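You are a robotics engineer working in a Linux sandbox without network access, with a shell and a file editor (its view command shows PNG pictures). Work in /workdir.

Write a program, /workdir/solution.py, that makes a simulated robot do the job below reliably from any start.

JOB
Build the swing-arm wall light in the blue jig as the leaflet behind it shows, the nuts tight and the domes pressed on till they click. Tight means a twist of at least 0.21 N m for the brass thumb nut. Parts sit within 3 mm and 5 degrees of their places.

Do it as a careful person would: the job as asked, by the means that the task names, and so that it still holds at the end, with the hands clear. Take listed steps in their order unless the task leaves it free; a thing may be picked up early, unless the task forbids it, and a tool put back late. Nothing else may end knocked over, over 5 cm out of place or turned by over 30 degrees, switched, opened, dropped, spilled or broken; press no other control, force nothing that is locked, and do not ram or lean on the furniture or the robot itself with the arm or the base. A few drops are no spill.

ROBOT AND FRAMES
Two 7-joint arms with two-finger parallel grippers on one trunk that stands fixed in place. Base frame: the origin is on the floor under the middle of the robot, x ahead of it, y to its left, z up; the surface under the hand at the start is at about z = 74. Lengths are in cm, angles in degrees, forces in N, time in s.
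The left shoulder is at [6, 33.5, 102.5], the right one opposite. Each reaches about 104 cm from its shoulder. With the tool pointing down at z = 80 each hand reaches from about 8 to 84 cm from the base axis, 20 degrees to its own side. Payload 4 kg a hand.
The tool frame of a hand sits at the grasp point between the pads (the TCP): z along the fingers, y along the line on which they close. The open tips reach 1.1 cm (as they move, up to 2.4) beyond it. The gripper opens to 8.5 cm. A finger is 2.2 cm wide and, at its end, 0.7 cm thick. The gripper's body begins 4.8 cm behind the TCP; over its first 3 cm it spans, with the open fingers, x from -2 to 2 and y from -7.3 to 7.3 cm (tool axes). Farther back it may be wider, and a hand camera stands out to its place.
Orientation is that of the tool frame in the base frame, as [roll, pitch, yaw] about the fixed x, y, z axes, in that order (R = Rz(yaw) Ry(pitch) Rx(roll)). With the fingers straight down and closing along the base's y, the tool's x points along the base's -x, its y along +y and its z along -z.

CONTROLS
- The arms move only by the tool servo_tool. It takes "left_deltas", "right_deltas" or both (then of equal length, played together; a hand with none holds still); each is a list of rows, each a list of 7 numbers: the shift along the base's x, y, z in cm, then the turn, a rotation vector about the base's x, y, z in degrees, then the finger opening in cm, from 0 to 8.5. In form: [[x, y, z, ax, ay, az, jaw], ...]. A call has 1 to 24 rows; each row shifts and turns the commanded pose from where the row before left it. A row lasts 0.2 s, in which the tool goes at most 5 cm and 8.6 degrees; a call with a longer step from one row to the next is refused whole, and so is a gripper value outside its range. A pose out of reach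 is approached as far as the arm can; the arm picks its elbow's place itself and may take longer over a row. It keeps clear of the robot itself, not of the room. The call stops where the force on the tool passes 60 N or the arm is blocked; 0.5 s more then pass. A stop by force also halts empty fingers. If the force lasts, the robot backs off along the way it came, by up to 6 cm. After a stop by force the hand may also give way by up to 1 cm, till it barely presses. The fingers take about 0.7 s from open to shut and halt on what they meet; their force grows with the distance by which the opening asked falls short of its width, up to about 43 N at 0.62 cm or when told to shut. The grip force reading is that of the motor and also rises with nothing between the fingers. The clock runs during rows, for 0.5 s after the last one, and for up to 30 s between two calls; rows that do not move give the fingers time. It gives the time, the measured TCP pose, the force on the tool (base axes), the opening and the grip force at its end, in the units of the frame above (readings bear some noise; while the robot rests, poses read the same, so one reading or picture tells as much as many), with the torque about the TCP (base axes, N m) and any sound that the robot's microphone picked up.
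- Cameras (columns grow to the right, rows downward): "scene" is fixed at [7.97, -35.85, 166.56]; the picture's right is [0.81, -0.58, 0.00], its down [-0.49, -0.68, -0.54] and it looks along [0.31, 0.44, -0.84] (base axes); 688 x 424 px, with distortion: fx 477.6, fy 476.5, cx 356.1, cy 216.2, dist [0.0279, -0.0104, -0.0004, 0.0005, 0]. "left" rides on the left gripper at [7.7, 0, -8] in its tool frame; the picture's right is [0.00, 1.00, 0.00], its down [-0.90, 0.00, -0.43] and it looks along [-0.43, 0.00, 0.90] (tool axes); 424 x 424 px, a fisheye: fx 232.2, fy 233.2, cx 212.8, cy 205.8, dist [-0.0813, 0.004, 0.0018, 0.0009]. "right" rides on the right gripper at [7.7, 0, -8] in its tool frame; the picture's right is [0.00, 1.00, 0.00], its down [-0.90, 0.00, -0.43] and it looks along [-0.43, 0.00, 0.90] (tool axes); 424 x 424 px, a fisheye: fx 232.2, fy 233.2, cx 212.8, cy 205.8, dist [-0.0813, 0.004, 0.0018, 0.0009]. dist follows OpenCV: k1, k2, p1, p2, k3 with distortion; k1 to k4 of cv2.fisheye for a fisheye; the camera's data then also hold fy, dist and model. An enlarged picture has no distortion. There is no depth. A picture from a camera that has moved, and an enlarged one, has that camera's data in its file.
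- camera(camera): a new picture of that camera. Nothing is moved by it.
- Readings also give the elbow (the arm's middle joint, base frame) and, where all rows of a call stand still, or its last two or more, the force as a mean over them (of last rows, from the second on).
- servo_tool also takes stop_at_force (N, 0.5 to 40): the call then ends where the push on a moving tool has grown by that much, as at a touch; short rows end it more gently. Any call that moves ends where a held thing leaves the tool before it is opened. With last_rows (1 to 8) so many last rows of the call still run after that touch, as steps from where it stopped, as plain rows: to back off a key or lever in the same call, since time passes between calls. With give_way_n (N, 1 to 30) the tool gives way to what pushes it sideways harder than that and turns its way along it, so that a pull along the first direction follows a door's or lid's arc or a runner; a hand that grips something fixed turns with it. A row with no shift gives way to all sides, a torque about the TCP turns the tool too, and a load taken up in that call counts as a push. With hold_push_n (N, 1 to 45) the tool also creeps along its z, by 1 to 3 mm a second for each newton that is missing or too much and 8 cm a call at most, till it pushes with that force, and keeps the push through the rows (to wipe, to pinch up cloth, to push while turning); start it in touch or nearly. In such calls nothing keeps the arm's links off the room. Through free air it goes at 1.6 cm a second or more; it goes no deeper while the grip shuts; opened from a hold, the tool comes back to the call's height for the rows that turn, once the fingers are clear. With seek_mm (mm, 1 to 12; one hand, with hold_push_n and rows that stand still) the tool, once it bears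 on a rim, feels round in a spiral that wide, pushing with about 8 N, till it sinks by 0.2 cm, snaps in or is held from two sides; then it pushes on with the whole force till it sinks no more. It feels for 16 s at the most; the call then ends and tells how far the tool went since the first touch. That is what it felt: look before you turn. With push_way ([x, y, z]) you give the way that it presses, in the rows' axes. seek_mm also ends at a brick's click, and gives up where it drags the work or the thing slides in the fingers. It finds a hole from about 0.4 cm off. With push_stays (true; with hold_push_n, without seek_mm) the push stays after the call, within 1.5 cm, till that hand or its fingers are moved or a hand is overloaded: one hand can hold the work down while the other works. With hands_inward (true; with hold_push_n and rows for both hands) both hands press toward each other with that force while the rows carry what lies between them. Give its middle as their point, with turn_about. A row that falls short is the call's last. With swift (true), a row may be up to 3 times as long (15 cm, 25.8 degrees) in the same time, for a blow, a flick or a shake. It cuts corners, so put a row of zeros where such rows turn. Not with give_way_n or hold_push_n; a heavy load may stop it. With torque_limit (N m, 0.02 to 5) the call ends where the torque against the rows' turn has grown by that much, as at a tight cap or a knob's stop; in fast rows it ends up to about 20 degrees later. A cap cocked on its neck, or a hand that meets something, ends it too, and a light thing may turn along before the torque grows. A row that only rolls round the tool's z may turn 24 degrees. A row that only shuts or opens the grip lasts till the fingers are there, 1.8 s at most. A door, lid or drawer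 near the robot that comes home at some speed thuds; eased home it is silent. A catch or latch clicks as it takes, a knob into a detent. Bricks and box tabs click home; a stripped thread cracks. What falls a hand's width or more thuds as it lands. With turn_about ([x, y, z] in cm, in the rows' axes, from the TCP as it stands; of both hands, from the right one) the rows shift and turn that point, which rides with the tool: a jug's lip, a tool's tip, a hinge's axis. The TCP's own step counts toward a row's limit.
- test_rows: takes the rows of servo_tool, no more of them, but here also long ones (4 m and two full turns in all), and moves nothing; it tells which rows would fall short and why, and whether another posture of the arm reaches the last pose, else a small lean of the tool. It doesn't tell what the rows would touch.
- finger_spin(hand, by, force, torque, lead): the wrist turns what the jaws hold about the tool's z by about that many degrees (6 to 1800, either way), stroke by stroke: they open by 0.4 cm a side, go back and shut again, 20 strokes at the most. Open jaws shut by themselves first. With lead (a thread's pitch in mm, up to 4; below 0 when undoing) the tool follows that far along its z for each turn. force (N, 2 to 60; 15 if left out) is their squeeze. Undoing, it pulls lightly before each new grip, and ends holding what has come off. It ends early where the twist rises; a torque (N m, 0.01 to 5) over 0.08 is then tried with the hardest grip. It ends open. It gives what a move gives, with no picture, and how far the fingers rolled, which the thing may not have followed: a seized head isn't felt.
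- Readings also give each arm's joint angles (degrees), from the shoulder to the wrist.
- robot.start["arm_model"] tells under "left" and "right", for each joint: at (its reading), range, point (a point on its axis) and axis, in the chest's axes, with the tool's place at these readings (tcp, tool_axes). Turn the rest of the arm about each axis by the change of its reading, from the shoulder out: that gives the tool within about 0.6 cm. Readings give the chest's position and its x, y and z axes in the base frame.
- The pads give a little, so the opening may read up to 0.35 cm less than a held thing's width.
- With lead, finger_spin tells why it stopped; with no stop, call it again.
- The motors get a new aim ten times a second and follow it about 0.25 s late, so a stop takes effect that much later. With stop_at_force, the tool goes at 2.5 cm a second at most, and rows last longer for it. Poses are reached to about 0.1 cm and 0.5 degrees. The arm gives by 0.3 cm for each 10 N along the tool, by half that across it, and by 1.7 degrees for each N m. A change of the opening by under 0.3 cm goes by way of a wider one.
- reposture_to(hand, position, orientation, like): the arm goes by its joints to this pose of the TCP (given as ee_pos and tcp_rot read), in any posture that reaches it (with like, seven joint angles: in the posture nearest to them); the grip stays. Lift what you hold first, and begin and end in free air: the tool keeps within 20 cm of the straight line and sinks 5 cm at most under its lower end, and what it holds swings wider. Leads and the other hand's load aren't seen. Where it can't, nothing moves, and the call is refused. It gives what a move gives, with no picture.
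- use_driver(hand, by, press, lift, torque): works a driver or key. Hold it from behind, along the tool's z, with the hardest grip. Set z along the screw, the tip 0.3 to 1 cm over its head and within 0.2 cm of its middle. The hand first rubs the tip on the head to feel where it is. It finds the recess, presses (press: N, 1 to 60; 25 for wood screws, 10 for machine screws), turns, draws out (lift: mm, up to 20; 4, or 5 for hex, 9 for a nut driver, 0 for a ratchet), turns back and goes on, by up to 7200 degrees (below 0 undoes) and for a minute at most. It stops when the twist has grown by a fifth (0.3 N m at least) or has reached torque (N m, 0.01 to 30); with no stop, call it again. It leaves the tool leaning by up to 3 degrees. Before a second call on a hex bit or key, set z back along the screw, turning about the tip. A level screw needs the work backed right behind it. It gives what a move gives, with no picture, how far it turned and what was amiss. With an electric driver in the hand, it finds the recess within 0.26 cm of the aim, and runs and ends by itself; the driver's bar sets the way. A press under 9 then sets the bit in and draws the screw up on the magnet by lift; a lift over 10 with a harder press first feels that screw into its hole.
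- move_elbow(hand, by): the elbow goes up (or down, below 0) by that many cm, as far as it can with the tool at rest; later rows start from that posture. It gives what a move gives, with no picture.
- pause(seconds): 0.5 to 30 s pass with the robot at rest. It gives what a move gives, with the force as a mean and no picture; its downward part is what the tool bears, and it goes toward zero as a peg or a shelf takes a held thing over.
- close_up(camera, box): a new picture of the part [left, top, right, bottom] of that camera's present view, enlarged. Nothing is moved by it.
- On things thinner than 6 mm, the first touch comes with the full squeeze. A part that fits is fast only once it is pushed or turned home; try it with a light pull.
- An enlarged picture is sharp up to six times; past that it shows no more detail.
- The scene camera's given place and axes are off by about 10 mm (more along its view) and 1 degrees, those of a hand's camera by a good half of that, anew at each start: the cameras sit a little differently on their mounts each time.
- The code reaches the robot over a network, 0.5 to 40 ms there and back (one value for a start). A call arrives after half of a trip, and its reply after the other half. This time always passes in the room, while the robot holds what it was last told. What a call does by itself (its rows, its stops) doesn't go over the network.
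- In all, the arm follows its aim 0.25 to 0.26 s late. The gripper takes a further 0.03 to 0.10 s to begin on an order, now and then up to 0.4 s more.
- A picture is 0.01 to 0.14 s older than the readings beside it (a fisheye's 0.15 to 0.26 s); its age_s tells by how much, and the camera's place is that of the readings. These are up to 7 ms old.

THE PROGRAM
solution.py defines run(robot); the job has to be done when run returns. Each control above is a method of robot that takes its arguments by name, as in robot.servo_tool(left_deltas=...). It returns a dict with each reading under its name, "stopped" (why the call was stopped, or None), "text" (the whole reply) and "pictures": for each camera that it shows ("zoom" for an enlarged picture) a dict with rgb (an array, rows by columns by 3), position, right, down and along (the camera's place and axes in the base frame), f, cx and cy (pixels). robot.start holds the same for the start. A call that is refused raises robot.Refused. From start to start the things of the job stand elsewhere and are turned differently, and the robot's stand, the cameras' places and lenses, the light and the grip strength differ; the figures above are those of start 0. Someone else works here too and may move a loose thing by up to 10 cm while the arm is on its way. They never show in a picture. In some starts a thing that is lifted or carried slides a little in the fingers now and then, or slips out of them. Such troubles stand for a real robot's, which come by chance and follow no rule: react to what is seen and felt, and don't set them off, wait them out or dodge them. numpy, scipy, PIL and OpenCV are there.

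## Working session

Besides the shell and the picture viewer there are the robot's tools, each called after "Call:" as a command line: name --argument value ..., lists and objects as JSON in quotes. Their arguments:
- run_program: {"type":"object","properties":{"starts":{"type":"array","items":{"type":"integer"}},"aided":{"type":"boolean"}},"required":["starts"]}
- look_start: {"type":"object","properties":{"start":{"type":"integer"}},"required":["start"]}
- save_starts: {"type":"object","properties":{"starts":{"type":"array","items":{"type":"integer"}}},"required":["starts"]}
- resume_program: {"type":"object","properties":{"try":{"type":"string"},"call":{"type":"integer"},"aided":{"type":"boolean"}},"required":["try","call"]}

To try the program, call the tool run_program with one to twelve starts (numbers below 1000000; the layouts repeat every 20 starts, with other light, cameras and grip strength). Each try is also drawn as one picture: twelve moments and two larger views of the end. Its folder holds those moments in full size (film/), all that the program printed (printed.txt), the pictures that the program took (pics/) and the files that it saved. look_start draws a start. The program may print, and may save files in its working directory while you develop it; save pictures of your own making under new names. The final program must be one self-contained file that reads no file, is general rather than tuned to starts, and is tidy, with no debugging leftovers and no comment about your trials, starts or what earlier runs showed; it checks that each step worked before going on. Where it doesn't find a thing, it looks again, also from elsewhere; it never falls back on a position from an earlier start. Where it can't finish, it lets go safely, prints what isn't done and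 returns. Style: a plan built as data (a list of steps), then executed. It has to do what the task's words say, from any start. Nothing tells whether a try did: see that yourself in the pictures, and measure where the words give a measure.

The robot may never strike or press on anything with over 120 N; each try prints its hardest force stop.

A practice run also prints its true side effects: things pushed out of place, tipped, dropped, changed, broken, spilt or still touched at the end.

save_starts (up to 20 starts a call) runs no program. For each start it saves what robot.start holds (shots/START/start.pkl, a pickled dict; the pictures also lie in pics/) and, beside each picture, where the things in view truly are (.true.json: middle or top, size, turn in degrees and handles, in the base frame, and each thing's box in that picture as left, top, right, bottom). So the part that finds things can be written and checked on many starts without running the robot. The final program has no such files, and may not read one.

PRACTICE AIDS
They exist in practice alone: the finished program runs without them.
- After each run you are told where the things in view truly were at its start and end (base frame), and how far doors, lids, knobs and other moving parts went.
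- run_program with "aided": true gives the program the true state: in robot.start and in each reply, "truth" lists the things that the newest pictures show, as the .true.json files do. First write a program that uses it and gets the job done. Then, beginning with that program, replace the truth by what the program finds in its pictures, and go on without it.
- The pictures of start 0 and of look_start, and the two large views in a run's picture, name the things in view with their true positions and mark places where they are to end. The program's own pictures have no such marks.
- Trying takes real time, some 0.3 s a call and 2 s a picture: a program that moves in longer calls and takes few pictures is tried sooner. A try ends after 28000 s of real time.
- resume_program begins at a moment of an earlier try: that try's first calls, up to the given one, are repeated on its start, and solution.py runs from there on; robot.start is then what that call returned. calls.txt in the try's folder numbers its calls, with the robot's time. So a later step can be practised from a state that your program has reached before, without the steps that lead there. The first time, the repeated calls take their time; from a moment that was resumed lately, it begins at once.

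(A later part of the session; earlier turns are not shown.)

```bash
cd /workdir; cat src/d_hand.py src/e_cell.py
```

```text
# ---------------------------------------------------------------- hands

DOWN = np.diag([-1.0, 1.0, -1.0])
CAMERA = pose((7.7, 0, -8), turn((0, -25.47, 0)) @ turn((0, 0, 90)))
WIDE_OPEN, CLEAR_HEIGHT = 8.5, 10.8


class Trouble(Exception):
    """Something did not go as planned."""


def tool_axes(yaw, lean=(0, 0, 0)):
    """Fingers down, turned by yaw about the vertical, then leaned by a level rotation vector."""
    return turn(lean) @ turn(yaw * Z) @ DOWN


def yaw_and_lean(axes):
    lean = turn_onto(-Z, axes[:, 2])
    return heading((turn(-lean) @ axes @ DOWN)[:, 0]), lean


def tip_depth(opening):
    """How far the fingertips reach beyond the TCP."""
    return np.sqrt(5.71 ** 2 - (3.76 - (WIDE_OPEN - opening) / 2) ** 2) - 3.24


class Hand:
    def __init__(self, cell, name, side):
        self.cell, self.name, self.side = cell, name, side
        self.shoulder = np.array(cell.robot.start["arm_model"][name]["point"][1]) + cell.reading["chest position"]
        self.lens = cell.robot.start["pictures"][name]
        self.mount, self.wood = np.zeros(6), None
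        self.jaw = WIDE_OPEN
        self.aim = self.tool
        self.load, self.hold = None, None

    def read(self, what):
        return self.cell.reading[f"{self.name}_{what}"]

    @property
    def tool(self):
        return pose(self.read("ee_pos"), Rotation.from_euler("xyz", self.read("tcp_rot"), degrees=True).as_matrix())

    def easy_yaw(self, place):
        """The yaw at which the last joint stands in the middle of its range."""
        return heading(place - self.shoulder) + 180 * self.side

    def wrist_turn(self, frame):
        return wrapped(yaw_and_lean(frame[:3, :3])[0] - self.easy_yaw(frame[:3, 3]))

    def may_reach(self, frame):
        """A quick test of reach and of the joints' ranges."""
        wrist = frame[:3, 3] - 30.95 * frame[:3, 2] - self.shoulder
        reach, level = norm(wrist), norm(wrist[:2])
        if not (26 < reach < 71.5 and level > 14 and wrist[0] > 8 and abs(self.wrist_turn(frame)) < 158):
            return False
        rise = np.arctan2(wrist[2], level) - np.arccos((reach ** 2 + 31.4 ** 2 - 42.1 ** 2) / (2 * reach * 31.4))
        return angle_between(np.r_[unit(wrist[:2]) * np.cos(rise), np.sin(rise)], frame[:3, 2]) < 110

    def rows_through(self, frames, stride=4.8, swing=8.4):
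        """Rows along straight lines; the wrist turns the way round that its last joint allows."""
        here = self.aim
        yaw, lean = yaw_and_lean(here[:3, :3])
        guess = self.easy_yaw(here[:3, 3]) - self.side * self.read("joint angles")[6]
        yaw = guess + wrapped(yaw - guess)
        rows = []
        for frame in frames:
            new_yaw, new_lean = yaw_and_lean(frame[:3, :3])
            easy = self.easy_yaw(frame[:3, 3])
            new_yaw = yaw + wrapped(new_yaw - yaw)
            if abs(new_yaw - easy) > 165 and abs(new_yaw - yaw) > 5:
                new_yaw = easy + wrapped(new_yaw - easy)
            shift, spin, bend = frame[:3, 3] - here[:3, 3], new_yaw - yaw, norm(new_lean - lean)
            count = int(np.ceil(max(norm(shift) / stride, (abs(spin) + bend) / swing) - 1e-6))
            axes = [tool_axes(yaw + spin * k, lean + (new_lean - lean) * k) for k in np.linspace(0, 1, count + 1)]
            rows += [np.r_[shift / count, turn_vector(b @ a.T), self.jaw].tolist() for a, b in zip(axes, axes[1:])]
            here, yaw, lean = frame, new_yaw, new_lean
        return rows

    def play(self, rows, **options):
        """Runs the rows; says why they were stopped, if they were."""
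        for first in range(0, len(rows), 24):
            batch = rows[first:first + 24]
            reply = self.cell.call("servo_tool", **{f"{self.name}_deltas": batch}, **options)
            for row in batch:
                self.aim = pose(self.aim[:3, 3] + row[:3], turn(row[3:6]) @ self.aim[:3, :3])
            shift, swing = self.error(self.aim)
            if reply["stopped"] or norm(shift) > 1.5 or norm(swing) > 4:
                self.aim = self.tool
                dbg("   short:", self.name, shift, swing, self.read("joint angles"), notes(reply)[:150])  #D
                return reply["stopped"] or "fell short"
        return None

    def error(self, frame):
        tool = self.tool
        return frame[:3, 3] - tool[:3, 3], turn_vector(frame[:3, :3] @ tool[:3, :3].T)

    def move(self, *frames, stride=4.8):
        stop = self.play(self.rows_through(frames, stride))
        if stop:
            raise Trouble(f"the {self.name} hand's move ended early ({stop})")

    def travel(self, goal):
        """Up till the hand and its load clear all parts, across, and down to the goal."""
        def raised(frame):
            points = gripper(self.jaw).corners if self.load is None else np.vstack(
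                [gripper(self.read("opening")).corners, apply(self.hold, self.load.shape.corners)])
            return shifted(frame, max(self.cell.jig[2, 3] + CLEAR_HEIGHT - apply(frame, points)[:, 2].min(), 0) * Z)

        shift, swing = self.error(goal)
        near = norm(shift[:2]) < 1.5 and norm(swing) < 8
        self.move(*([] if near else [raised(self.aim), raised(goal)]), goal, stride=4.8 if self.load is None else 3.5)

    def settle(self, frame, within=0.07):
        """Goes to a pose close by, and takes out what is left of the error there."""
        self.move(frame, stride=1.5)
        for _ in range(3):
            shift, swing = self.error(frame)
            if norm(shift[:2]) < within and norm(swing) < 0.5:
                break
            self.move(pose(self.aim[:3, 3] + 0.7 * shift, turn(0.7 * swing) @ self.aim[:3, :3]))
        dbg("   settled", _, *self.error(frame))  #D

    def feel(self, way, distance, force, stride=0.3):
        """Goes that far, the last bit slowly, or till it meets something; tells how far it got."""
        start = self.tool[:3, 3]
        slow = min(distance, 0.9)
        count = int(np.ceil((distance - slow) / stride))
        steps = [(distance - slow) / max(count, 1)] * count + [slow / 6] * 6
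        stop = self.play([[*(step * way), 0, 0, 0, self.jaw] for step in steps], stop_at_force=force)
        if stop and "force" not in stop:
            raise Trouble(f"the {self.name} hand's move ended early ({stop})")
        return (self.tool[:3, 3] - start) @ way

    def set_jaw(self, opening):
        self.jaw = float(np.clip(opening, 0, WIDE_OPEN))
        self.play([[0, 0, 0, 0, 0, 0, self.jaw]])

    def viewpoint(self, point, distance, wrist=0.0, lean=(0, 0, 0), off=15.0):
        """The tool's pose with the camera that far from the point, which lies off degrees from the fingers' line."""
        axes = tool_axes(self.easy_yaw(point) + wrist, lean)
        return pose(point - axes @ (CAMERA[:3, 3] + distance * turn(-off * Y)[:, 2]), axes)

    def picture(self, points=None, margin=1.0):
        """A new view, enlarged so that it just holds the points; the whole picture if none are given."""
        self.cell.call("pause", seconds=0.5)
        if points is None:
            shot = self.cell.call("camera", camera=self.name)["pictures"][self.name]
        else:
            whole = View(self.lens, self)
            whole.given = self.tool @ CAMERA
            pixels = whole.project(points)
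            pad = margin * whole.scale(np.mean(points, axis=0))
            low, high = np.maximum(pixels.min(0) - pad, 8), np.minimum(pixels.max(0) + pad, whole.size - 8)
            if (high - low).min() < 8:
                return self.picture()
            half = max((high - low).max() / 2, 34)
            middle = np.clip((low + high) / 2, half, whole.size - half)
            window = [int(round(value)) for value in (*(middle - half), *(middle + half))]
            shot = self.cell.call("close_up", camera=self.name, box=window)["pictures"]["zoom"]
        view = View(shot, self)
        view.tool = pose(self.tool[:3, 3], view.given[:3, :3] @ CAMERA[:3, :3].T)
        view.given = view.tool @ CAMERA
        view.blockers = [(gripper(self.read("opening")), view.tool)]
        keep_view(self, view, shot)  #D
        return view


@functools.lru_cache(maxsize=None)
def gripper_at(tenths):
    half, tip = tenths / 20, tip_depth(tenths / 10)
    solids = [box((-3.8, 3.8), (-3.8, 3.8), (-16, -4.8)), box((3.8, 10.5), (-2.5, 2.5), (-13, -8.3))]
    for side in (-1, 1):
        solids.append(box((-1.1, 1.1), (side * half, side * (half + 0.75)), (tip - 3.8, tip)))
        solids.append(np.array([(x * wide, side * y, z) for x in (-1, 1) for wide, y, z in (
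            (1.1, half + 0.75, tip - 1.0), (1.4, half + 2.4, tip - 4.2), (2.0, half + 3.1, tip - 6.5),
            (2.0, min(half + 4.5, 7.3), -7.8), (2.0, 1.0, -7.8), (2.0, max(half - 1.6, 0.3), tip - 6.0),
            (1.4, half, tip - 3.8))]))
    return Shape([(BLACK, solid) for solid in solids], spacing=0.6)


def gripper(opening):
    return gripper_at(int(round(10 * np.clip(opening, 0, WIDE_OPEN))))


# ---------------------------------------------------------------- the work place


def spot_jig(views, height):
    """How well the jig's blue plate shows, and the jig's rough pose."""
    step = 0.5
    xs, ys = np.arange(10, 100, step), np.arange(-70, 70, step)
    cells = np.stack([*np.meshgrid(xs, ys, indexing="ij"), np.full((len(xs), len(ys)), height)], -1)
    votes, count = np.zeros(cells.shape[:2]), np.zeros(cells.shape[:2])
    for view in views:
        pixels = view.project(cells)
        light, _, yellow = np.moveaxis(view.sample(pixels), -1, 0)
        seen = view.inside(pixels) & view.unblocked(cells.reshape(-1, 3)).reshape(light.shape)
        weight = seen / norm(cells - view.eye) ** 4
        votes += weight * np.clip((-yellow - 9) / 5, -1, 1)
        count += weight
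    blue = (votes / np.maximum(count, 1e-12)).astype(np.float32)
    plate = JIG.solids[0]
    middle, half = plate.mean(0) * [1, 1, 0], np.ptp(plate, axis=0)[:2] / 2
    offsets = np.stack(np.meshgrid(*[np.arange(-26, 26.1, step)] * 2, indexing="ij"), -1)
    best = (-1.0, None, None)
    for yaw in range(-90, 90, 2):
        outside = (np.abs(offsets @ turn(yaw * Z)[:2, :2]) - half).max(-1)
        inner, outer = outside < 0, (outside >= 0) & (outside < 2.5)
        match = cv2.filter2D(blue, -1, (inner / inner.sum() - outer / outer.sum()) / 2, borderType=cv2.BORDER_CONSTANT)
        best = max(best, (match.max(), yaw, cells.reshape(-1, 3)[match.argmax()]), key=lambda entry: entry[0])
    score, yaw, place = best
    return score, pose(place - PLATE_TOP * Z, turn(yaw * Z)) @ pose(-middle)


def adjust(views, mounts, frame, edges_of, tolerance):
    """One step that brings the cameras' mounts and the jig's level pose into line with the pictures."""
    found = [(view, edges) for view in views if (edges := edges_of(view, frame)) is not None]
    before = np.array(mounts)

    def moved(step):
        for mount, value in zip(mounts, before + step[4:].reshape(-1, 6)):
            mount[:] = value
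        return nudged(frame, np.r_[step[:3], 0, 0, step[3]])

    def errors(step):
        jig = moved(step)
        return np.concatenate([misfit(view, edges, jig) for view, edges in found])

    weights = np.concatenate([edges.strength * 12 / len(edges.points) for _, edges in found])
    stiffness = np.r_[np.full(4, 0.01), np.tile([4, 4, 1, 4, 4, 4], len(mounts))]
    return moved(solve(errors, weights, stiffness, np.r_[np.zeros(4), before.ravel()], tolerance))


def grid(xs, ys, step):
    return np.array(list(itertools.product(np.arange(*xs, step), np.arange(*ys, step), [0.0])))


TABLE_HEIGHT = 74.0
# the wrist's turn and the tool's lean; the camera's distance, the angle off the fingers and the radius shown
CALIBRATION_LOOKS = [(-130, 0, 30, 8, 11), (-70, 28, 21, 22, 7), (-10, 0, 19, -5, 7),
                     (60, -28, 21, 22, 7), (125, 0, 24, 25, 9)]
SURVEY_SPOTS = [(0, 13), (-15, 12), (-17, 38), (1, 41)]


class Cell:
    """The robot, and what it knows of the things before it."""

    def __init__(self, robot):
        self.robot, self.reading = robot, dict(robot.start)
        self.hands = [Hand(self, "left", 1), Hand(self, "right", -1)]
        self.jig, self.loose, self.placed = None, [], {}

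    def call(self, control, **arguments):
        reply = getattr(self.robot, control)(**arguments)
        if "time" in reply:
            self.reading = reply
        return reply

    def find_jig(self):
        views = []
        for hand in self.hands:
            views.append(View(hand.lens, hand))
            views[-1].blockers = [(gripper(hand.read("opening")), hand.tool)]
        for x in (50, 38, 62, None):
            score, self.jig = spot_jig(views, TABLE_HEIGHT + BOARD_HEIGHT + PLATE_TOP)
            if score > 0.6:
                return
            if x is None:
                raise Trouble("the blue jig is not to be seen")
            for hand in self.hands:
                hand.move(hand.viewpoint(np.array([x, 22.0 * hand.side, TABLE_HEIGHT]), 40, -90 * hand.side))
                views.append(hand.picture())

    def calibrate(self):
        """Each hand looks at its end of the jig from all round; that gives its camera's mount and the jig's pose."""
        views, patch = [], {hand: np.r_[POCKETS[hand.name], 3.0] + 2.0 * X for hand in self.hands}
        for hand in self.hands:
            point = apply(self.jig, patch[hand])
            across = unit((point - hand.shoulder) * [1, 1, 0]) * hand.side
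            for wrist, lean, distance, off, radius in CALIBRATION_LOOKS:
                frames = [hand.viewpoint(point, distance, wrist * hand.side, lean * share * across, off)
                          for share in (1.0, 0.7, 0.4, 0.0)]
                hand.move(next(filter(hand.may_reach, frames), frames[-1]))
                views.append(hand.picture([point], radius))
            self.park(hand)
        mounts = [hand.mount for hand in self.hands]
        for reach, tolerance in ((3, 1.0), (2, 0.5), (1, 0.2), (1, 0.1)):
            self.jig = adjust(views, mounts, self.jig,
                              lambda view, jig: match_patch(view, JIG, jig, reach, patch[view.hand], 5.5), tolerance)
        for reach in (0.2, 0.15, 0.15, 0.1, 0.1, 0.1, 0.07, 0.07, 0.07):
            self.jig = adjust(views, mounts, self.jig, lambda view, jig: find_edges(view, JIG, jig, reach), reach / 2.5)
        for hand in self.hands:
            hand.wood = self.wood_colour([view for view in views if view.hand is hand])
        scores = [agreement([view], JIG, self.jig) for view in views]
        dbg("jig", self.jig[:3, 3], heading(self.jig[:3, 0]), *mounts, np.array(scores))  #D
        if np.mean(scores) < 0.3:
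            raise Trouble("the pictures of the jig do not agree")

    def wood_colour(self, views):
        points = grid((-22, 9), (-39, 40), 1.0)
        points = apply(self.jig, points[JIG.gap(points) > 1.5])
        pixels = [view.project(points) for view in views]
        pixels = [seen[view.inside(seen)].round().astype(int) for view, seen in zip(views, pixels)]
        return np.median(np.vstack([view.rgb[seen[:, 1], seen[:, 0]] for view, seen in zip(views, pixels)]), axis=0)

    def park(self, hand):
        place = hand.shoulder + [30, 14 * hand.side, 0]
        rest = pose(place, tool_axes(hand.easy_yaw(place) - 70 * hand.side))
        if norm(hand.error(rest)[0]) > 2:
            hand.move(shifted(hand.aim, max(self.jig[2, 3] + 16 - hand.aim[2, 3], 0) * Z), rest)

    def make_room_for(self, hand):
        self.park(next(other for other in self.hands if other is not hand))

    def survey(self):
        """Looks over the whole work place, and finds the parts that are not built in yet."""
        views = []
        for hand in sorted(self.hands, key=lambda hand: hand.aim[2, 3]):
            self.make_room_for(hand)
            hand.jaw = WIDE_OPEN
            for x, y in SURVEY_SPOTS:
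                point = apply(self.jig, (x, y * hand.side, 0))
                hand.travel(hand.viewpoint(point, 35, -90 * hand.side, off=8))
                views.append(hand.picture([point], 17))
            hand.wood = self.wood_colour(views[-len(SURVEY_SPOTS):])
        found = find_parts(views, SHAPES, self.ground(grid((-30, 14), (-56, 56), 0.5)), self.placed.values())
        self.loose = []
        for kind in SHAPES:
            wanted = sum(step.kind == kind and step not in self.placed for step in PLAN)
            self.loose += [part for part in found if part.kind == kind][:wanted]
        for part in self.loose:
            self.level(part, views)
        dbg("survey", *("%s %.2f %s %.0f;" % (p.kind, p.quality, p.middle.round(1), tilt(p.frame)) for p in self.loose))  #D

    def level(self, part, views):
        """A part that seems to lie flat on the table, the board, the plate or a peg is taken to do just that."""
        frame = pose(part.frame[:3, 3], turn(turn_onto(part.frame[:3, 2], Z)) @ part.frame[:3, :3])
        height = frame[2, 3] + part.shape.corners[:, 2].min() - self.jig[2, 3]
        error = min((height - level for level in (-BOARD_HEIGHT, 0, PLATE_TOP)), key=abs)
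        if part.kind not in ("lamp", "bracket") and tilt(part.frame) < (2 if part.kind == "arm" else 6) and abs(error) < 0.6:
            part.frame = fit(views, part.shape, shifted(frame, -error * Z), (0.6, 0.6, 0.005, 0.02, 0.02, 6), FINE,
                             others=self.around(part))

    def ground(self, spots):
        """The places on the table, the board or the jig's plate at these spots of the jig's frame."""
        height = np.where(JIG.gap(spots + 0.5 * Z) < 0, PLATE_TOP, np.where(BOARD.gap(spots - 0.5 * Z) < 0, 0, -0.9))
        return apply(self.jig, spots + height[:, None] * Z)

    def things(self, *but):
        """The shapes and poses of all that is known to stand here."""
        parts = [part for part in [*self.loose, *self.placed.values()] if not any(part is other for other in but)]
        return [(shape, self.jig) for shape in (JIG, PEGS, BOARD, TABLE)] + [(part.shape, part.frame) for part in parts]

    def around(self, part, *but):
        """What may hide a bit of this part."""
        return [(shape, frame) for shape, frame in self.things(part, *but) if shape not in (BOARD, TABLE)
                and norm(apply(frame, shape.middle) - part.middle) < shape.radius + part.shape.radius + 6]


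def collides(tool, opening, things, margin):
    """Whether the gripper at that pose, or within the margin to its sides, would meet any of the things."""
    shape = gripper(opening)
    sideways = margin * np.array([(1, 1, 0), (1, -1, 0), (-1, 1, 0), (-1, -1, 0)])
    points = apply(tool, (shape.points[:, None] + sideways).reshape(-1, 3))
    for thing, frame in things:
        local = apply(inverse(frame), points)
        local = local[((local > thing.corners.min(0) - 0.1) & (local < thing.corners.max(0) + 0.1)).all(1)]
        if len(local) and (thing.gap(local).min() < 0.05
                           or shape.gap(apply(inverse(tool) @ frame, thing.points[::2])).min() < 0.05):
            return True
    return False
```

```bash
cd /workdir; cat src/f_grips.py src/g_skills.py src/h_plan.py; cat build.py dev/devtools.py dev/x_p4.py
```

```text
# ---------------------------------------------------------------- choosing a part, a hand and a grip

# The fingers close on `width` at `point` of the part, and their tips go `overlap` past it. The tool may be turned
# about the part's axis by the spins, and about the line on which it closes by the pitches.
Grip = namedtuple("Grip", "width point overlap spins pitches")
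ANY_SPIN, EYE_SPINS = range(0, 360, 15), (180, 165, 195, 150, 210, 140, 220, 0, 20, -20, 40, -40)
GRIPS = {
    "pivot": Grip(1.0, (0, 0, 4.6), 1.3, ANY_SPIN, (0, 12, -12, 24, -24)),
    "washer": Grip(4.0, (0, 0, 0), 0.45, ANY_SPIN, (0,)),
    "nut": Grip(2.8, (0, 0, 0), 0.35, ANY_SPIN, (0,)),
    "dome": Grip(4.56, (0, 0, 0.6), 0.38, ANY_SPIN, (0,)),
    "arm": Grip(3.6, (1.5, 0, 0), 0.65, (0, 180), (0,)),
    "lamp": Grip(4.6, (0, 0, 0), 0.6, EYE_SPINS, (0, 10, -10)),
    "bracket": Grip(4.6, (0, 0, 0), 0.6, EYE_SPINS, (0, 10, -10)),
}
Choice = namedtuple("Choice", "cost part hand grip opening")


def seats(cell, step):
    """The poses in which the part of this step may end."""
    def centre(pocket):
        pivot = cell.placed.get(Step("pivot", (pocket,), POCKET_FLOOR))
        place = apply(cell.jig, (*POCKETS[pocket], step.height))
        return place if pivot is None else np.r_[pivot.frame[:2, 3], place[2]]

    ends = [centre(pocket) for pocket in step.pockets]
    if step.kind == "arm":
        yaws = [heading(ends[1] - ends[0])]
    elif step.kind in ("lamp", "bracket"):
        yaws = [heading(apply(cell.jig, (*FORKS[step.pockets[0]], 0)) - ends[0])]
    else:
        yaws = heading(cell.jig[:3, 0]) + np.arange(0, 360, 180 if step.kind == "pivot" else 15)
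    return [pose(np.mean(ends, axis=0), turn(yaw * Z)) for yaw in yaws]


def strain(hand, tool):
    """How awkward that pose is for the arm; infinite if it, or the way in to it, is out of reach."""
    if not (hand.may_reach(tool) and hand.may_reach(shifted(tool, 10 * Z))):
        return np.inf
    stretch = norm(tool[:3, 3] - 30.95 * tool[:3, 2] - hand.shoulder)
    return ((hand.wrist_turn(tool) / 130) ** 4 + (angle_between(tool[:3, 2], -Z) / 30) ** 2
            + (stretch / 66) ** 8 + (28 / stretch) ** 8)


def grips_on(kind):
    """The tool's poses in the part's frame, each with its cost."""
    grip = GRIPS[kind]
    for spin, pitch in itertools.product(grip.spins, grip.pitches):
        axes = turn(spin * Z) @ DOWN @ turn(pitch * Y)
        beyond = tip_depth(grip.width) - grip.overlap
        cost = abs(pitch) / 30 + (grip.spins.index(spin) / 10 if grip.spins is EYE_SPINS else 0)
        yield pose(grip.point - beyond * axes[:, 2], axes), cost


def free_opening(tool, width, things, margin):
    """The widest useful opening with which the fingers can come down to this pose and close; None if there is none."""
    if not collides(tool, width, things, margin):
        for opening in (width + 2.0, width + 1.4, width + 0.9):
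            if not any(collides(tool @ pose(-back * Z), opening, things, margin) for back in (0, 1.5, 4)):
                return opening
    return None


def cramped(tool, width, things):
    """Whether the fingers would have no room to let go there."""
    return collides(shifted(tool, 0.35 * Z), width + 0.8, things, 0.05)


def choose(cell, parts, targets):
    """The best way to bring one of the parts to one of the targets; None if there is none."""
    options = []
    for hand in cell.hands:
        for grip, cost in grips_on(parts[0].kind):
            if parts[0].kind not in ROUND or not options or options[-1].hand is not hand:
                setting = min(strain(hand, target @ grip) for target in targets)
            for part in parts:
                total = (cost + setting + strain(hand, part.frame @ grip) + 4 * max(0.7 - part.quality, 0)
                         + norm(part.middle - targets[0][:3, 3]) / 6)
                if np.isfinite(total):
                    options.append(Choice(total, part, hand, grip, None))
    best = None
    for option in sorted(options, key=lambda option: option.cost):
        if best is not None and option.cost >= best.cost:
            break
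        width, things = GRIPS[option.part.kind].width, cell.things(option.part)
        for margin, extra in ((0.4, 0.0), (0.1, 1.5)):
            opening = free_opening(option.part.frame @ option.grip, width, things, margin)
            if opening and any(np.isfinite(strain(option.hand, target @ option.grip))
                               and not cramped(target @ option.grip, width, things) for target in targets):
                cost = option.cost + extra + (width + 2.0 - opening)
                if best is None or cost < best.cost:
                    best = option._replace(cost=cost, opening=opening)
                break
    return best


# ---------------------------------------------------------------- picking and placing


def track(cell, part, views):
    """Measures a loose part's pose anew."""
    lean = 1.0 if part.kind in ROUND + ("arm",) and tilt(part.frame) < 5 else 4.0
    others = cell.around(part)
    part.frame = fit(views, part.shape, part.frame, (0.6, 0.6, 0.4, lean, lean, 6), (0.6, *FINE), others=others)
    dbg("   free", part.kind, part.middle, tilt(part.frame))  #D
    cell.level(part, views)
    part.quality = agreement(views[-1:], part.shape, part.frame, others)
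    dbg("   track", part.kind, part.middle, tilt(part.frame), heading(part.frame[:3, 0]), part.quality)  #D
    keep_fit(views[-1], part.kind, part.frame)  #D
    if part.quality < 0.45:
        raise Trouble(f"the {part.kind} is not where it was")


def pick(cell, choice):
    _, part, hand, grip, opening = choice
    width = GRIPS[part.kind].width
    cell.make_room_for(hand)
    hand.jaw = WIDE_OPEN
    hand.travel(part.frame @ grip @ pose(-10 * Z))
    views = [hand.picture(part.corners, 1.5)]
    track(cell, part, views)
    hand.jaw = opening
    back = 5.0 if part.kind == "pivot" else 3.2
    hand.move(part.frame @ grip @ pose(-back * Z), stride=3.0)
    views.append(hand.picture(part.corners, 0.8))
    track(cell, part, views)
    tool = part.frame @ grip
    hand.settle(tool @ pose(-back * Z), within=0.1)
    distance = hand.error(tool)[0] @ tool[:3, 2]
    if hand.feel(tool[:3, 2], distance, 5, stride=0.45) < distance - 0.35:
        raise Trouble(f"the fingers met something on their way round the {part.kind}")
    hand.set_jaw(0)
    dbg("   gripped", part.kind, hand.read("opening"), hand.read("grasp_force"), *hand.error(tool), hand.read("force"))  #D
    if abs(hand.read("opening") - width + 0.1) > 0.45:
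        raise Trouble(f"the fingers did not close on the {part.kind}")
    hand.load, hand.hold = part, inverse(hand.tool) @ part.frame
    hand.hold[1, 3] -= apply(hand.hold, GRIPS[part.kind].point)[1]
    cell.loose.remove(part)
    hand.move(shifted(hand.aim, 2.5 * Z), stride=1.25)


def look_at_load(cell, hand, view):
    """Measures how the part sits in the fingers."""
    part = hand.load
    about = view.tool @ pose(apply(hand.hold, GRIPS[part.kind].point))
    leeway = (0.5, 0.1, 0.4, 3, 2 if part.kind == "dome" else 8, 5)
    part.frame = fit([view], part.shape, view.tool @ hand.hold, leeway, (0.5, *FINE), about)
    part.quality = agreement([view], part.shape, part.frame)
    change = inverse(about) @ part.frame @ inverse(hand.hold) @ inverse(view.tool) @ about  #D
    dbg("   held", part.kind, "moved", change[:3, 3], turn_vector(change[:3, :3]), part.quality)  #D
    keep_fit(view, part.kind, part.frame)  #D
    if part.quality < 0.4:
        raise Trouble(f"the {part.kind} cannot be made out in the fingers")
    hand.hold = inverse(view.tool) @ part.frame


def look_at_pivots(cell, step, view, load=None):
    for pocket in step.pockets:
        pivot = cell.placed[Step("pivot", (pocket,), POCKET_FLOOR)]
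        others = cell.around(pivot) + ([] if load is None else [(load.shape, load.frame)])
        frame = fit([view], pivot.shape, pivot.frame, (0.1, 0.1, 0.02, 0.1, 0.1, 2), (0.2, 0.15, 0.1, 0.07),
                    pose(pivot.frame[:3, 3]), others)
        dbg("   pivot", pocket, frame[:3, 3] - pivot.frame[:3, 3], agreement([view], pivot.shape, frame, others))  #D
        keep_fit(view, "pivot", frame)  #D
        pivot.frame = frame


def best_seat(cell, hand, step):
    """Of the poses in which the held part may end, the one that suits the hand best."""
    things = cell.things()

    def cost(seat):
        tool = seat @ inverse(hand.hold)
        return (strain(hand, tool) + norm(hand.error(tool)[1]) / 150
                + 5 * cramped(tool, GRIPS[step.kind].width, things))
    seat = min(seats(cell, step), key=cost)
    if not np.isfinite(cost(seat)):
        raise Trouble(f"the {step.kind}'s place is out of reach with this grip")
    return seat


def place(cell, hand, step):
    part = hand.load
    entry = POCKET_FLOOR + (0.6 if step.kind == "pivot" else PIVOT_HEIGHT)
    rise = entry - step.height - part.shape.solids[0][:, 2].min()
    seat = best_seat(cell, hand, step)
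    hand.travel(shifted(seat, (rise + 3.5) * Z) @ inverse(hand.hold))
    tops = [apply(cell.jig, (*POCKETS[pocket], entry - 2)) for pocket in step.pockets]
    view = hand.picture(np.vstack([apply(hand.tool @ hand.hold, part.shape.corners), tops]), 1.0)
    look_at_load(cell, hand, view)
    if step.kind != "pivot":
        look_at_pivots(cell, step, view, part)
    seat = best_seat(cell, hand, step)
    above = shifted(seat, (rise + 0.6) * Z) @ inverse(hand.hold)
    hand.settle(above)
    drop = hand.tool[2, 3] - above[2, 3] + rise + 0.6
    left = drop - hand.feel(-Z, drop + 0.25, 6)
    dbg("   lowered", step.kind, "left", left, hand.error(above)[0][:2], hand.read("force"))  #D
    return seat, left


def release(cell, hand, step, seat):
    part, hand.load = hand.load, None
    hand.set_jaw(GRIPS[part.kind].width + 1.0)
    part.frame = seat
    cell.placed[step] = part
    back = shifted(hand.aim, -5.5 * hand.aim[:3, 2])
    hand.move(back, stride=2.0)
    view = hand.picture(part.corners, 1.0)
    others = cell.around(part)
    leeway = (0.3, 0.3, 0.02, 0.1, 0.1, 3) if step.kind == "pivot" else (0.1, 0.1, 0.3, 1, 1, 2)
    frame = fit([view], part.shape, seat, leeway, FINE, pose(seat[:3, 3]), others)
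    dbg("   placed", step, frame[:3, 3] - seat[:3, 3], turn_vector(frame[:3, :3] @ seat[:3, :3].T), agreement([view], part.shape, frame, others))  #D
    keep_fit(view, part.kind, frame)  #D
    part.frame = frame


def carry_out(cell, step):
    save_state(cell)  #D
    choice = choose(cell, [part for part in cell.loose if part.kind == step.kind], seats(cell, step))
    dbg("STEP", step, choice.hand.name, choice.part.middle, choice.cost, choice.opening, yaw_and_lean(choice.grip[:3, :3]))  #D
    pick(cell, choice)
    seat, left = place(cell, choice.hand, step)
    if step.kind == "nut":
        save_state(cell)  #D
        hand = choice.hand
        for _ in range(4):
            r = cell.call("finger_spin", hand=hand.name, by=1440, torque=0.3, lead=1.5)
            dbg("spin", hand.tool[:3, 3] - seat[:3, 3], hand.read("opening"), hand.read("force"), notes(r))
            hand.aim = hand.tool
            hand.picture([seat[:3, 3]], 3)
        raise Trouble("stop here")
    release(cell, choice.hand, step, seat)


# ---------------------------------------------------------------- the plan

Step = namedtuple("Step", "kind pockets height")
EACH_POCKET = [("right",), ("left",), ("middle",)]
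PLAN = [
    *(Step("pivot", pocket, POCKET_FLOOR) for pocket in EACH_POCKET),
    Step("arm", ("left", "middle"), LOWER_LAYER),
    Step("lamp", ("right",), LOWER_LAYER),
    *(Step("washer", pocket, LOWER_LAYER + EYE_HALF + WASHER_HALF) for pocket in EACH_POCKET),
    Step("bracket", ("left",), UPPER_LAYER),
    Step("arm", ("right", "middle"), UPPER_LAYER),
    *(Step("nut", pocket, UPPER_LAYER + EYE_HALF + NUT_HALF) for pocket in EACH_POCKET),
    *(Step("dome", pocket, UPPER_LAYER + EYE_HALF) for pocket in EACH_POCKET),
]


def work(cell):
    try:
        for step in PLAN:
            if step not in cell.placed:
                carry_out(cell, step)
    except Trouble as why:
        print(why)
    save_state(cell)  #D


def run(robot):
    cell = Cell(robot)
    cell.find_jig()
    cell.calibrate()
    cell.survey()
    work(cell)
import sys,glob,re,pickle
import numpy as np
# build.py [final|lib] [extra.py] [RUN:CALL]
args=sys.argv[1:]; final='final' in args; extra=[a for a in args if a.endswith('.py')]
s=''.join(open(f).read() for f in sorted(glob.glob('/workdir/src/*.py')))
if final:
    s=''.join(l for l in s.splitlines(True) if not l.rstrip().endswith('#D'))
else:
    s+=''.join('\n\n'+open(f).read() for f in extra)
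    for a in args:
        if ':' in a:
            run,call=a.split(':'); f=open(glob.glob('/workdir/runs/'+run+'*')[0]+'/states.pkl','rb'); S={}
            try:
                while 1: c,st=pickle.load(f); S[c]=st
            except EOFError: pass
            print('states',[(c,len(st['placed'])) for c,st in S.items()])
            np.set_printoptions(precision=10)
            s+='\nfrom numpy import array\nRESUME = '+repr((int(call),S[int(call)]))+'\n'
    s+=open('/workdir/dev/devtools.py').read()
compile(s,'solution.py','exec')
open('/workdir/solution.py' if 'lib' not in args else '/workdir/dev/lib.py','w').write(s)


# ---- development only
import pickle, os, time as _time
np.set_printoptions(precision=2, suppress=True, linewidth=220)
_T0 = _time.time(); _VIEWS = [0]; _CELL = [None]
def dbg(*a):
    t = _CELL[0].reading.get("time") if _CELL[0] else 0
    n = getattr(_CELL[0].robot, "count", 0) if _CELL[0] else 0
    print("[%d %.0fs]" % (n, t), *[("%.3f" % x if isinstance(x, (float, np.floating)) else x) for x in a], flush=True)
def notes(reply):
    skip = ("time", "left_", "right_", "chest", "left joints", "right joints")
    return " | ".join(l for l in reply["text"].split("\n") if not l.startswith(skip))
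def keep_view(hand, view, shot):
    _VIEWS[0] += 1; view.number = _VIEWS[0]; view.side = hand.name
    if getattr(hand.cell.robot, "live", False):
        d = {k: v for k, v in shot.items() if k != "rgb"}
        d.update(tool=view.tool, opening=hand.read("opening"), hand=hand.name, mount=hand.mount.copy(), wood=hand.wood, call=hand.cell.robot.count, jig=hand.cell.jig, jpg=cv2.imencode(".png", shot["rgb"])[1])
        os.makedirs("v", exist_ok=True); pickle.dump(d, open("v/%03d.pkl" % view.number, "wb"))
class Recorder:
    live = True
    def __init__(self, robot):
        self.real, self.start, self.Refused, self.count = robot, robot.start, robot.Refused, 0
        self.log = open("calls.pkl", "wb"); pickle.dump(robot.start, self.log)
    def __getattr__(self, name):
        def call(**kw):
            self.count += 1
            r = getattr(self.real, name)(**kw)
            pickle.dump((name, kw, {k: v for k, v in r.items() if k != "pictures"}), self.log); self.log.flush()
            return r
        return call
_init = Cell.__init__
def _cell_init(self, robot):
    _init(self, robot); _CELL[0] = self
Cell.__init__ = _cell_init
def keep_fit(view, kind, frame):
    if getattr(view.hand, "cell", None) and getattr(view.hand.cell.robot, "live", False):
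        pickle.dump((view.number, kind, frame), open("fits.pkl", "ab"))
def state_of(cell):
    P = lambda p: p and (p.kind, p.frame.tolist(), float(p.quality))
    return dict(jig=cell.jig.tolist(), loose=[P(p) for p in cell.loose], placed=[(tuple(s), P(p)) for s, p in cell.placed.items()],
                hands=[dict(mount=h.mount.tolist(), wood=h.wood.tolist(), jaw=h.jaw, aim=h.aim.tolist(), load=P(h.load), hold=None if h.hold is None else h.hold.tolist(), shoulder=h.shoulder.tolist(), lens={k: v for k, v in h.lens.items() if k != "rgb"}) for h in cell.hands])
def save_state(cell):
    if getattr(cell.robot, "live", False):
        pickle.dump((cell.robot.count, state_of(cell)), open("states.pkl", "ab"))
def restore(robot, st):
    cell = Cell.__new__(Cell); _CELL[0] = cell
    cell.robot, cell.reading = robot, dict(robot.start)
    P = lambda p: p and Part(p[0], np.array(p[1]), p[2])
    cell.jig = np.array(st["jig"]); cell.loose = [P(p) for p in st["loose"]]; cell.placed = {Step(*s): P(p) for s, p in st["placed"]}
    cell.hands = []
    for d, name, side in zip(st["hands"], ("left", "right"), (1, -1)):
        h = Hand.__new__(Hand); h.cell, h.name, h.side = cell, name, side
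        for k in ("mount", "wood", "aim", "shoulder"): setattr(h, k, np.array(d[k]))
        h.jaw, h.load, h.hold = d["jaw"], P(d["load"]), d["hold"] and np.array(d["hold"])
        h.lens = dict(d["lens"], rgb=np.zeros((424, 424, 3), np.uint8)); cell.hands.append(h)
    if "time" not in cell.reading: cell.reading = robot.real.pause(seconds=0.5); robot.count += 1
    for k, v in st.get("extra", {}).items(): setattr(cell, k, v)
    return cell
if "run" in globals():
    _run = run
    def run(robot):
        rec = Recorder(robot)
        if "RESUME" in globals():
            rec.count = RESUME[0]; _VIEWS[0] = 500
            globals().get("resumed", work)(restore(rec, RESUME[1]))
        else:
            _run(rec)
        print("real time %.0f s, cpu %.0f s, %d views" % (_time.time() - _T0, _time.process_time(), _VIEWS[0]))
def show(h,tag):
    r=h.cell.reading
    dbg(tag,h.tool[:3,3],'err',*h.error(h.aim),'F',h.read('force'),'T',h.read('wrist_torque'),'jaw',h.read('opening'),h.read('grasp_force'),'J7',h.read('joint angles')[6],notes(r)[:200])
def resumed(cell):
    hand=cell.hands[1]; step=PLAN[10]; part=hand.load
    seat=seats(cell,step)[0]
    centre=hand.tool[:3,3].copy(); centre[:2]=seat[:2,3]; show(hand,'start')
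    hand.set_jaw(3.6); hand.load=None
    easy=hand.easy_yaw(centre)
    hand.move(pose(centre,tool_axes(yaw_and_lean(hand.aim[:3,:3])[0])))
    def roll(to,**kw):
        by=to-hand.wrist_turn(hand.aim); n=int(np.ceil(abs(by)/23.9))
        return hand.play([[0,0,0,*(-by/n*hand.aim[:3,2]),hand.jaw]]*n,**kw)
    for k in range(12):
        roll(155); show(hand,'back')
        centre[2]=max(centre[2]-0.13,seat[2,3]+2.1)
        hand.move(pose(centre,tool_axes(easy+155)))
        hand.set_jaw(2.55); show(hand,'grip')
        stop=roll(-155,torque_limit=0.1); show(hand,'rolled')
        hand.set_jaw(3.6)
        if stop: break
    hand.picture([seat[:3,3]],3)
    roll(60)
    hand.move(pose(centre,tool_axes(easy+60)))
    save_state(cell)
    r = cell.call("finger_spin", hand=hand.name, by=360, torque=0.3, lead=1.5); hand.aim=hand.tool; show(hand,'spin')
    hand.set_jaw(2.0)
    for k in range(3):
        hand.play([[0,0,0,*(1*hand.aim[:3,2]),hand.jaw]]*4+[[0]*6+[hand.jaw]]*3,torque_limit=0.3); show(hand,'check')
    hand.set_jaw(3.8)
    hand.picture([seat[:3,3]],3)
    hand.load=part
    release(cell,hand,step,seat)
    step=PLAN[13]
    choice = choose(cell, [part for part in cell.loose if part.kind == step.kind], seats(cell, step))
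    pick(cell,choice); hand=choice.hand
    seat,left=place(cell,hand,step); show(hand,'dome on'); save_state(cell)
    hand.picture([seat[:3,3]],3)
    hand.set_jaw(5.6); hand.picture([seat[:3,3]],3)
    hand.move(shifted(hand.aim,4*Z)); hand.set_jaw(0)
    top=seat[:3,3]+2.2*Z
    hand.move(pose(top+(2.4+left+.5)*Z,hand.aim[:3,:3]))
    hand.feel(-Z,1.5,4); show(hand,'touch'); print(hand.tool[2,3]-2.4-top[2])
    for k in range(8):
        hand.play([[0,0,-.1,0,0,0,0]]*2+[[0]*7]*2); show(hand,'press')
    hand.move(shifted(hand.aim,5*Z)); hand.set_jaw(8); hand.picture([seat[:3,3]],3)
```

```bash
cd /workdir; ls runs pics view shots dev start0/pics | head -150; cat dev/vf.py dev/off.py; tail -40 runs/014_start0*/printed.txt
```

```text
dev:
c1.py
c2.py
c3.py
c4.py
cal1.py
devtools.py
f1.py
fitdev.py
g1.py
lib.py
lib0.py
off.py
s1.py
s2.py
s3.py
s4.py
s5.py
t1.py
t2.py
t3.py
t4.py
vf.py
x_p1.py
x_p2.py
x_p3.py
x_p4.py
x_survey.py

pics:

runs:
002_start1
003_start0
004_start0
005_start12
006_start17
007_start4
007_start7
008_start0
008_start10
008_start12
008_start16
008_start3
008_start5
008_start7
008_start9
009_start0
010_start0
011_start0
012_start0
012_start3
013_start0
014_start0

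shots:
0
1
10
11
12
13
14
15
16
17
18
19
2
3
4
5
6
7
8
9

start0/pics:
000_left.json
000_left.png
000_right.json
000_right.png
000_scene.json
000_scene.png

view:
sheet0.png
sheet12.png
sheet18.png
sheet6.png
v.png
v2.png
v3.png
exec(open('/workdir/dev/off.py').read())
# vf.py run cols k numbers...   (numbers may be a-b); G: draw gripper too
run_=glob.glob('runs/'+sys.argv[1]+'*')[0] if not sys.argv[1].startswith('runs') else sys.argv[1]
nums=[]; G='G' in sys.argv; N='N' in sys.argv
for a in sys.argv[4:]:
    if a in 'GN': continue
    a=[int(x) for x in a.split('-')]; nums+=range(a[0],a[-1]+1)
F=[]
try:
    f=open(run_+'/fits.pkl','rb')
    while 1: F.append(pickle.load(f))
except (EOFError,FileNotFoundError): pass
ims=[]
for n in nums:
    v=loadv(run_+'/v/%03d.pkl'%n); it=[(SHAPES[k],T) for m,k,T in F if m==n and not N]; cols=[(0,255,0)]*len(it)
    if G: it+=v.blockers; cols+=[(255,0,255)]
    ims.append(draw(v,it,float(sys.argv[3]),label='%d c%d'%(n,v.d['call']),cols=cols))
sheet(ims,int(sys.argv[2]))
import sys,glob,json,types
exec(open('/workdir/dev/lib.py').read())
def loadv(f,hands=None):
    d=pickle.load(open(f,'rb')); d['rgb']=cv2.imdecode(d['jpg'],1)
    h=types.SimpleNamespace(mount=d['mount'],wood=d.get('wood'),name=d['hand']) if hands is None else hands[d['hand']]
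    v=View(d,h); v.tool=d['tool']; v.given=v.tool@CAMERA; v.blockers=[(gripper(d['opening']),v.tool)]; v.d=d; v.side=d['hand']; v.name=f; v.number=int(f[-7:-4]); return v
def draw(v,items,k=1,label=None,cols=None):
    im=cv2.resize((255*(v.rgb[:,:,::-1]/255.)**0.8).astype(np.uint8),None,fx=k,fy=k,interpolation=cv2.INTER_CUBIC if k>=1 else cv2.INTER_AREA)
    for n,(s,T) in enumerate(items):
        i=s.edges_seen_from(apply(inverse(T),v.eye))
        for q in v.project(apply(T,s.points[i])):
            if abs(q).max()<5000: cv2.circle(im,tuple(int(x) for x in np.round(((q+.5)*k-.5)*16)),int(9*max(k,1)),(cols[n] if cols else (0,255,0)),-1,cv2.LINE_AA,4)
    cv2.putText(im,label or str(v.number),(3,14),0,.45,(0,0,255),1)
    return im
def sheet(ims,cols,name='v'):
    ims=list(ims)
    while len(ims)%cols: ims.append(ims[0]*0)
    cv2.imwrite('/workdir/view/%s.png'%name,np.vstack([np.hstack(ims[i:i+cols]) for i in range(0,len(ims),cols)]))
def calls(run):
    f=open(run+'/calls.pkl','rb'); out=[]
    try:
        while 1: out.append(pickle.load(f))
    except EOFError: return out
SHORT={'short twin-rod arm':'arm','black wall bracket':'bracket','black lamp head':'lamp','flat-sided brass pivot':'pivot','red friction washer':'washer','brass thumb nut':'nut','brass dome':'dome'}
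def start_truth(run):
    s=int(run.rstrip('/').split('start')[1])%20; T={}
    for c in ('scene','left','right'):
        for t in json.load(open(f'/workdir/shots/{s}/pics/000_{c}.true.json'))['things']: T[(SHORT[t['name']],tuple(t['centre']))]=t
    return T
def true_jig(run):
    w=max((k[1] for k in start_truth(run) if k[0]=='washer'),key=lambda c:c[1]); return pose([w[0]+19.5,w[1]-18.5,75.2])
def setwood(vs,jig):
    g=apply(jig,[(x,y,0) for x in np.arange(-22,9,1.) for y in np.arange(-39,40,1.) if not(-9.5<x and abs(y)<22)])
    for side in('left','right'):
        c=[]
        for v in vs:
            if v.side==side:
                q=v.project(g); q=q[v.inside(q)].round().astype(int); c.append(v.rgb[q[:,1],q[:,0]])
        for v in vs:
            if v.side==side: v.hand.wood=np.median(np.vstack(c),0)
[351 504s]    placed Step(kind='nut', pockets=('right',), height=7.870000000000001) [-0.01  0.04  0.09] [-0.13  0.09 -0.01] 0.859
[354 507s]    free dome [43.51 -9.04 76.61] 0.288
[354 507s]    track dome [43.47 -9.11 76.38] 0.000 3.631 0.673
[357 510s]    free dome [43.54 -9.03 76.6 ] 0.234
[357 510s]    track dome [43.47 -9.13 76.38] 0.000 3.334 0.587
[358 510s]    settled 0 [ 0.04  0.02 -0.02] [-0.17 -0.11 -0.07]
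[360 515s]    gripped dome 4.510 42.500 [ 0.02 -0.05  0.11] [-0.17 -0.11 -0.07] [0.2, -0.6, 0.1]
[364 519s]    held dome moved [ 0.18  0.03 -0.23] [ 0.05 -0.09  0.01] 0.730
[364 519s]    pivot right [0. 0. 0.] 0
[365 520s]    settled 0 [0.04 0.02 0.07] [0.04 0.03 0.1 ]
[366 523s]    short: right [-0.04 -0.07 -0.71] [ 0.  -0.1  0.1] [36.6, 39.8, 13.1, 87.7, -10.6, 53.7, 9.8] heard: snap | stopped in row 11 (right hand): the force on the tool changed by as much as was asked; the commanded pose now lies on the row's line, as
[366 523s]    lowered dome left 0.528 [-0.04 -0.07] [0.0, -0.7, 0.6]
[366 523s] dome on [51.44 -7.81 85.09] err [0. 0. 0.] [0. 0. 0.] F [0.0, -0.7, 0.6] T [0.0, 0.0, 0.02] jaw 4.510 43.100 J7 9.800 heard: snap | stopped in row 11 (right hand): the force on the tool changed by as much as was asked; the commanded pose now lies on the row's line, as far along as the tool got
[375 530s]    short: right [ 0.06  0.09 -0.68] [-0.05  0.09 -0.  ] [36.5, 38.0, 13.0, 86.3, -9.8, 56.8, 9.2] stopped in row 7 (right hand): the force on the tool changed by as much as was asked; the commanded pose now lies on the row's line, as far along as t
[375 530s] touch [51.49 -7.91 87.3 ] err [0. 0. 0.] [0. 0. 0.] F [-0.5, 1.8, 0.1] T [-0.01, 0.03, -0.01] jaw 0.000 34.600 J7 9.200 stopped in row 7 (right hand): the force on the tool changed by as much as was asked; the commanded pose now lies on the row's line, as far along as the tool got
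0.20442774715495204
[376 532s] press [51.53 -7.88 87.29] err [-0.04 -0.03 -0.19] [-0.   0.   0.1] F [-0.4, -1.1, 3.8] T [0.01, 0.04, -0.02] jaw 0.000 32.900 J7 9.200 
[377 533s] press [51.53 -7.87 87.29] err [-0.04 -0.04 -0.39] [0. 0. 0.] F [-2.2, -1.2, 7.3] T [-0.06, 0.07, -0.01] jaw 0.000 32.900 J7 9.200 
[378 534s] press [51.54 -7.87 87.29] err [-0.05 -0.04 -0.59] [0. 0. 0.] F [-3.3, -1.6, 11.1] T [-0.07, 0.12, 0.03] jaw 0.000 32.200 J7 9.200 
[379 535s] press [51.54 -7.87 87.28] err [-0.05 -0.04 -0.78] [-0.05  0.09 -0.  ] F [-4.0, -1.6, 14.3] T [-0.1, 0.14, 0.03] jaw 0.000 33.100 J7 9.200 
[380 537s] press [51.56 -7.84 87.3 ] err [-0.07 -0.07 -1.  ] [-0.05  0.09 -0.  ] F [-3.8, -2.7, 15.4] T [-0.11, 0.18, 0.04] jaw 0.000 33.000 J7 9.200 
[381 538s] press [51.55 -7.82 87.3 ] err [-0.06 -0.09 -1.2 ] [-0.01  0.22  0.  ] F [-3.4, -3.6, 18.4] T [-0.1, 0.13, 0.02] jaw 0.000 33.000 J7 9.100 
[382 539s] press [51.57 -7.82 87.3 ] err [-0.08 -0.09 -1.4 ] [-0.05  0.09 -0.  ] F [-6.4, -4.1, 22.0] T [-0.12, 0.22, -0.01] jaw 0.000 32.600 J7 9.200 
[383 541s]    short: right [-0.08 -0.09 -1.6 ] [-0.15  0.26 -0.  ] [36.4, 38.0, 12.9, 86.4, -9.8, 56.4, 9.2] 
[383 541s] press [51.57 -7.82 87.3 ] err [0. 0. 0.] [0. 0. 0.] F [-6.3, -3.2, 26.3] T [-0.15, 0.24, 0.01] jaw 0.000 32.800 J7 9.200 
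[384 542s]    short: right [ 0.07 -0.01  1.54] [ 0.1  -0.17  0.1 ] [36.6, 35.5, 13.1, 83.7, -8.8, 61.6, 8.3] 
Traceback (most recent call last):
  File "solution.py", line 1331, in run
    globals().get("resumed", work)(restore(rec, RESUME[1]))
    ~~~~~~~~~~~~~~~~~~~~~~~~~~~~~~^^^^^^^^^^^^^^^^^^^^^^^^^
  File "solution.py", line 1262, in resumed
    hand.move(shifted(hand.aim,5*Z)); hand.set_jaw(8); hand.picture([seat[:3,3]],3)
    ~~~~~~~~~^^^^^^^^^^^^^^^^^^^^^^^
  File "solution.py", line 674, in move
    raise Trouble(f"the {self.name} hand's move ended early ({stop})")
<run_path>.Trouble: the right hand's move ended early (fell short)
```

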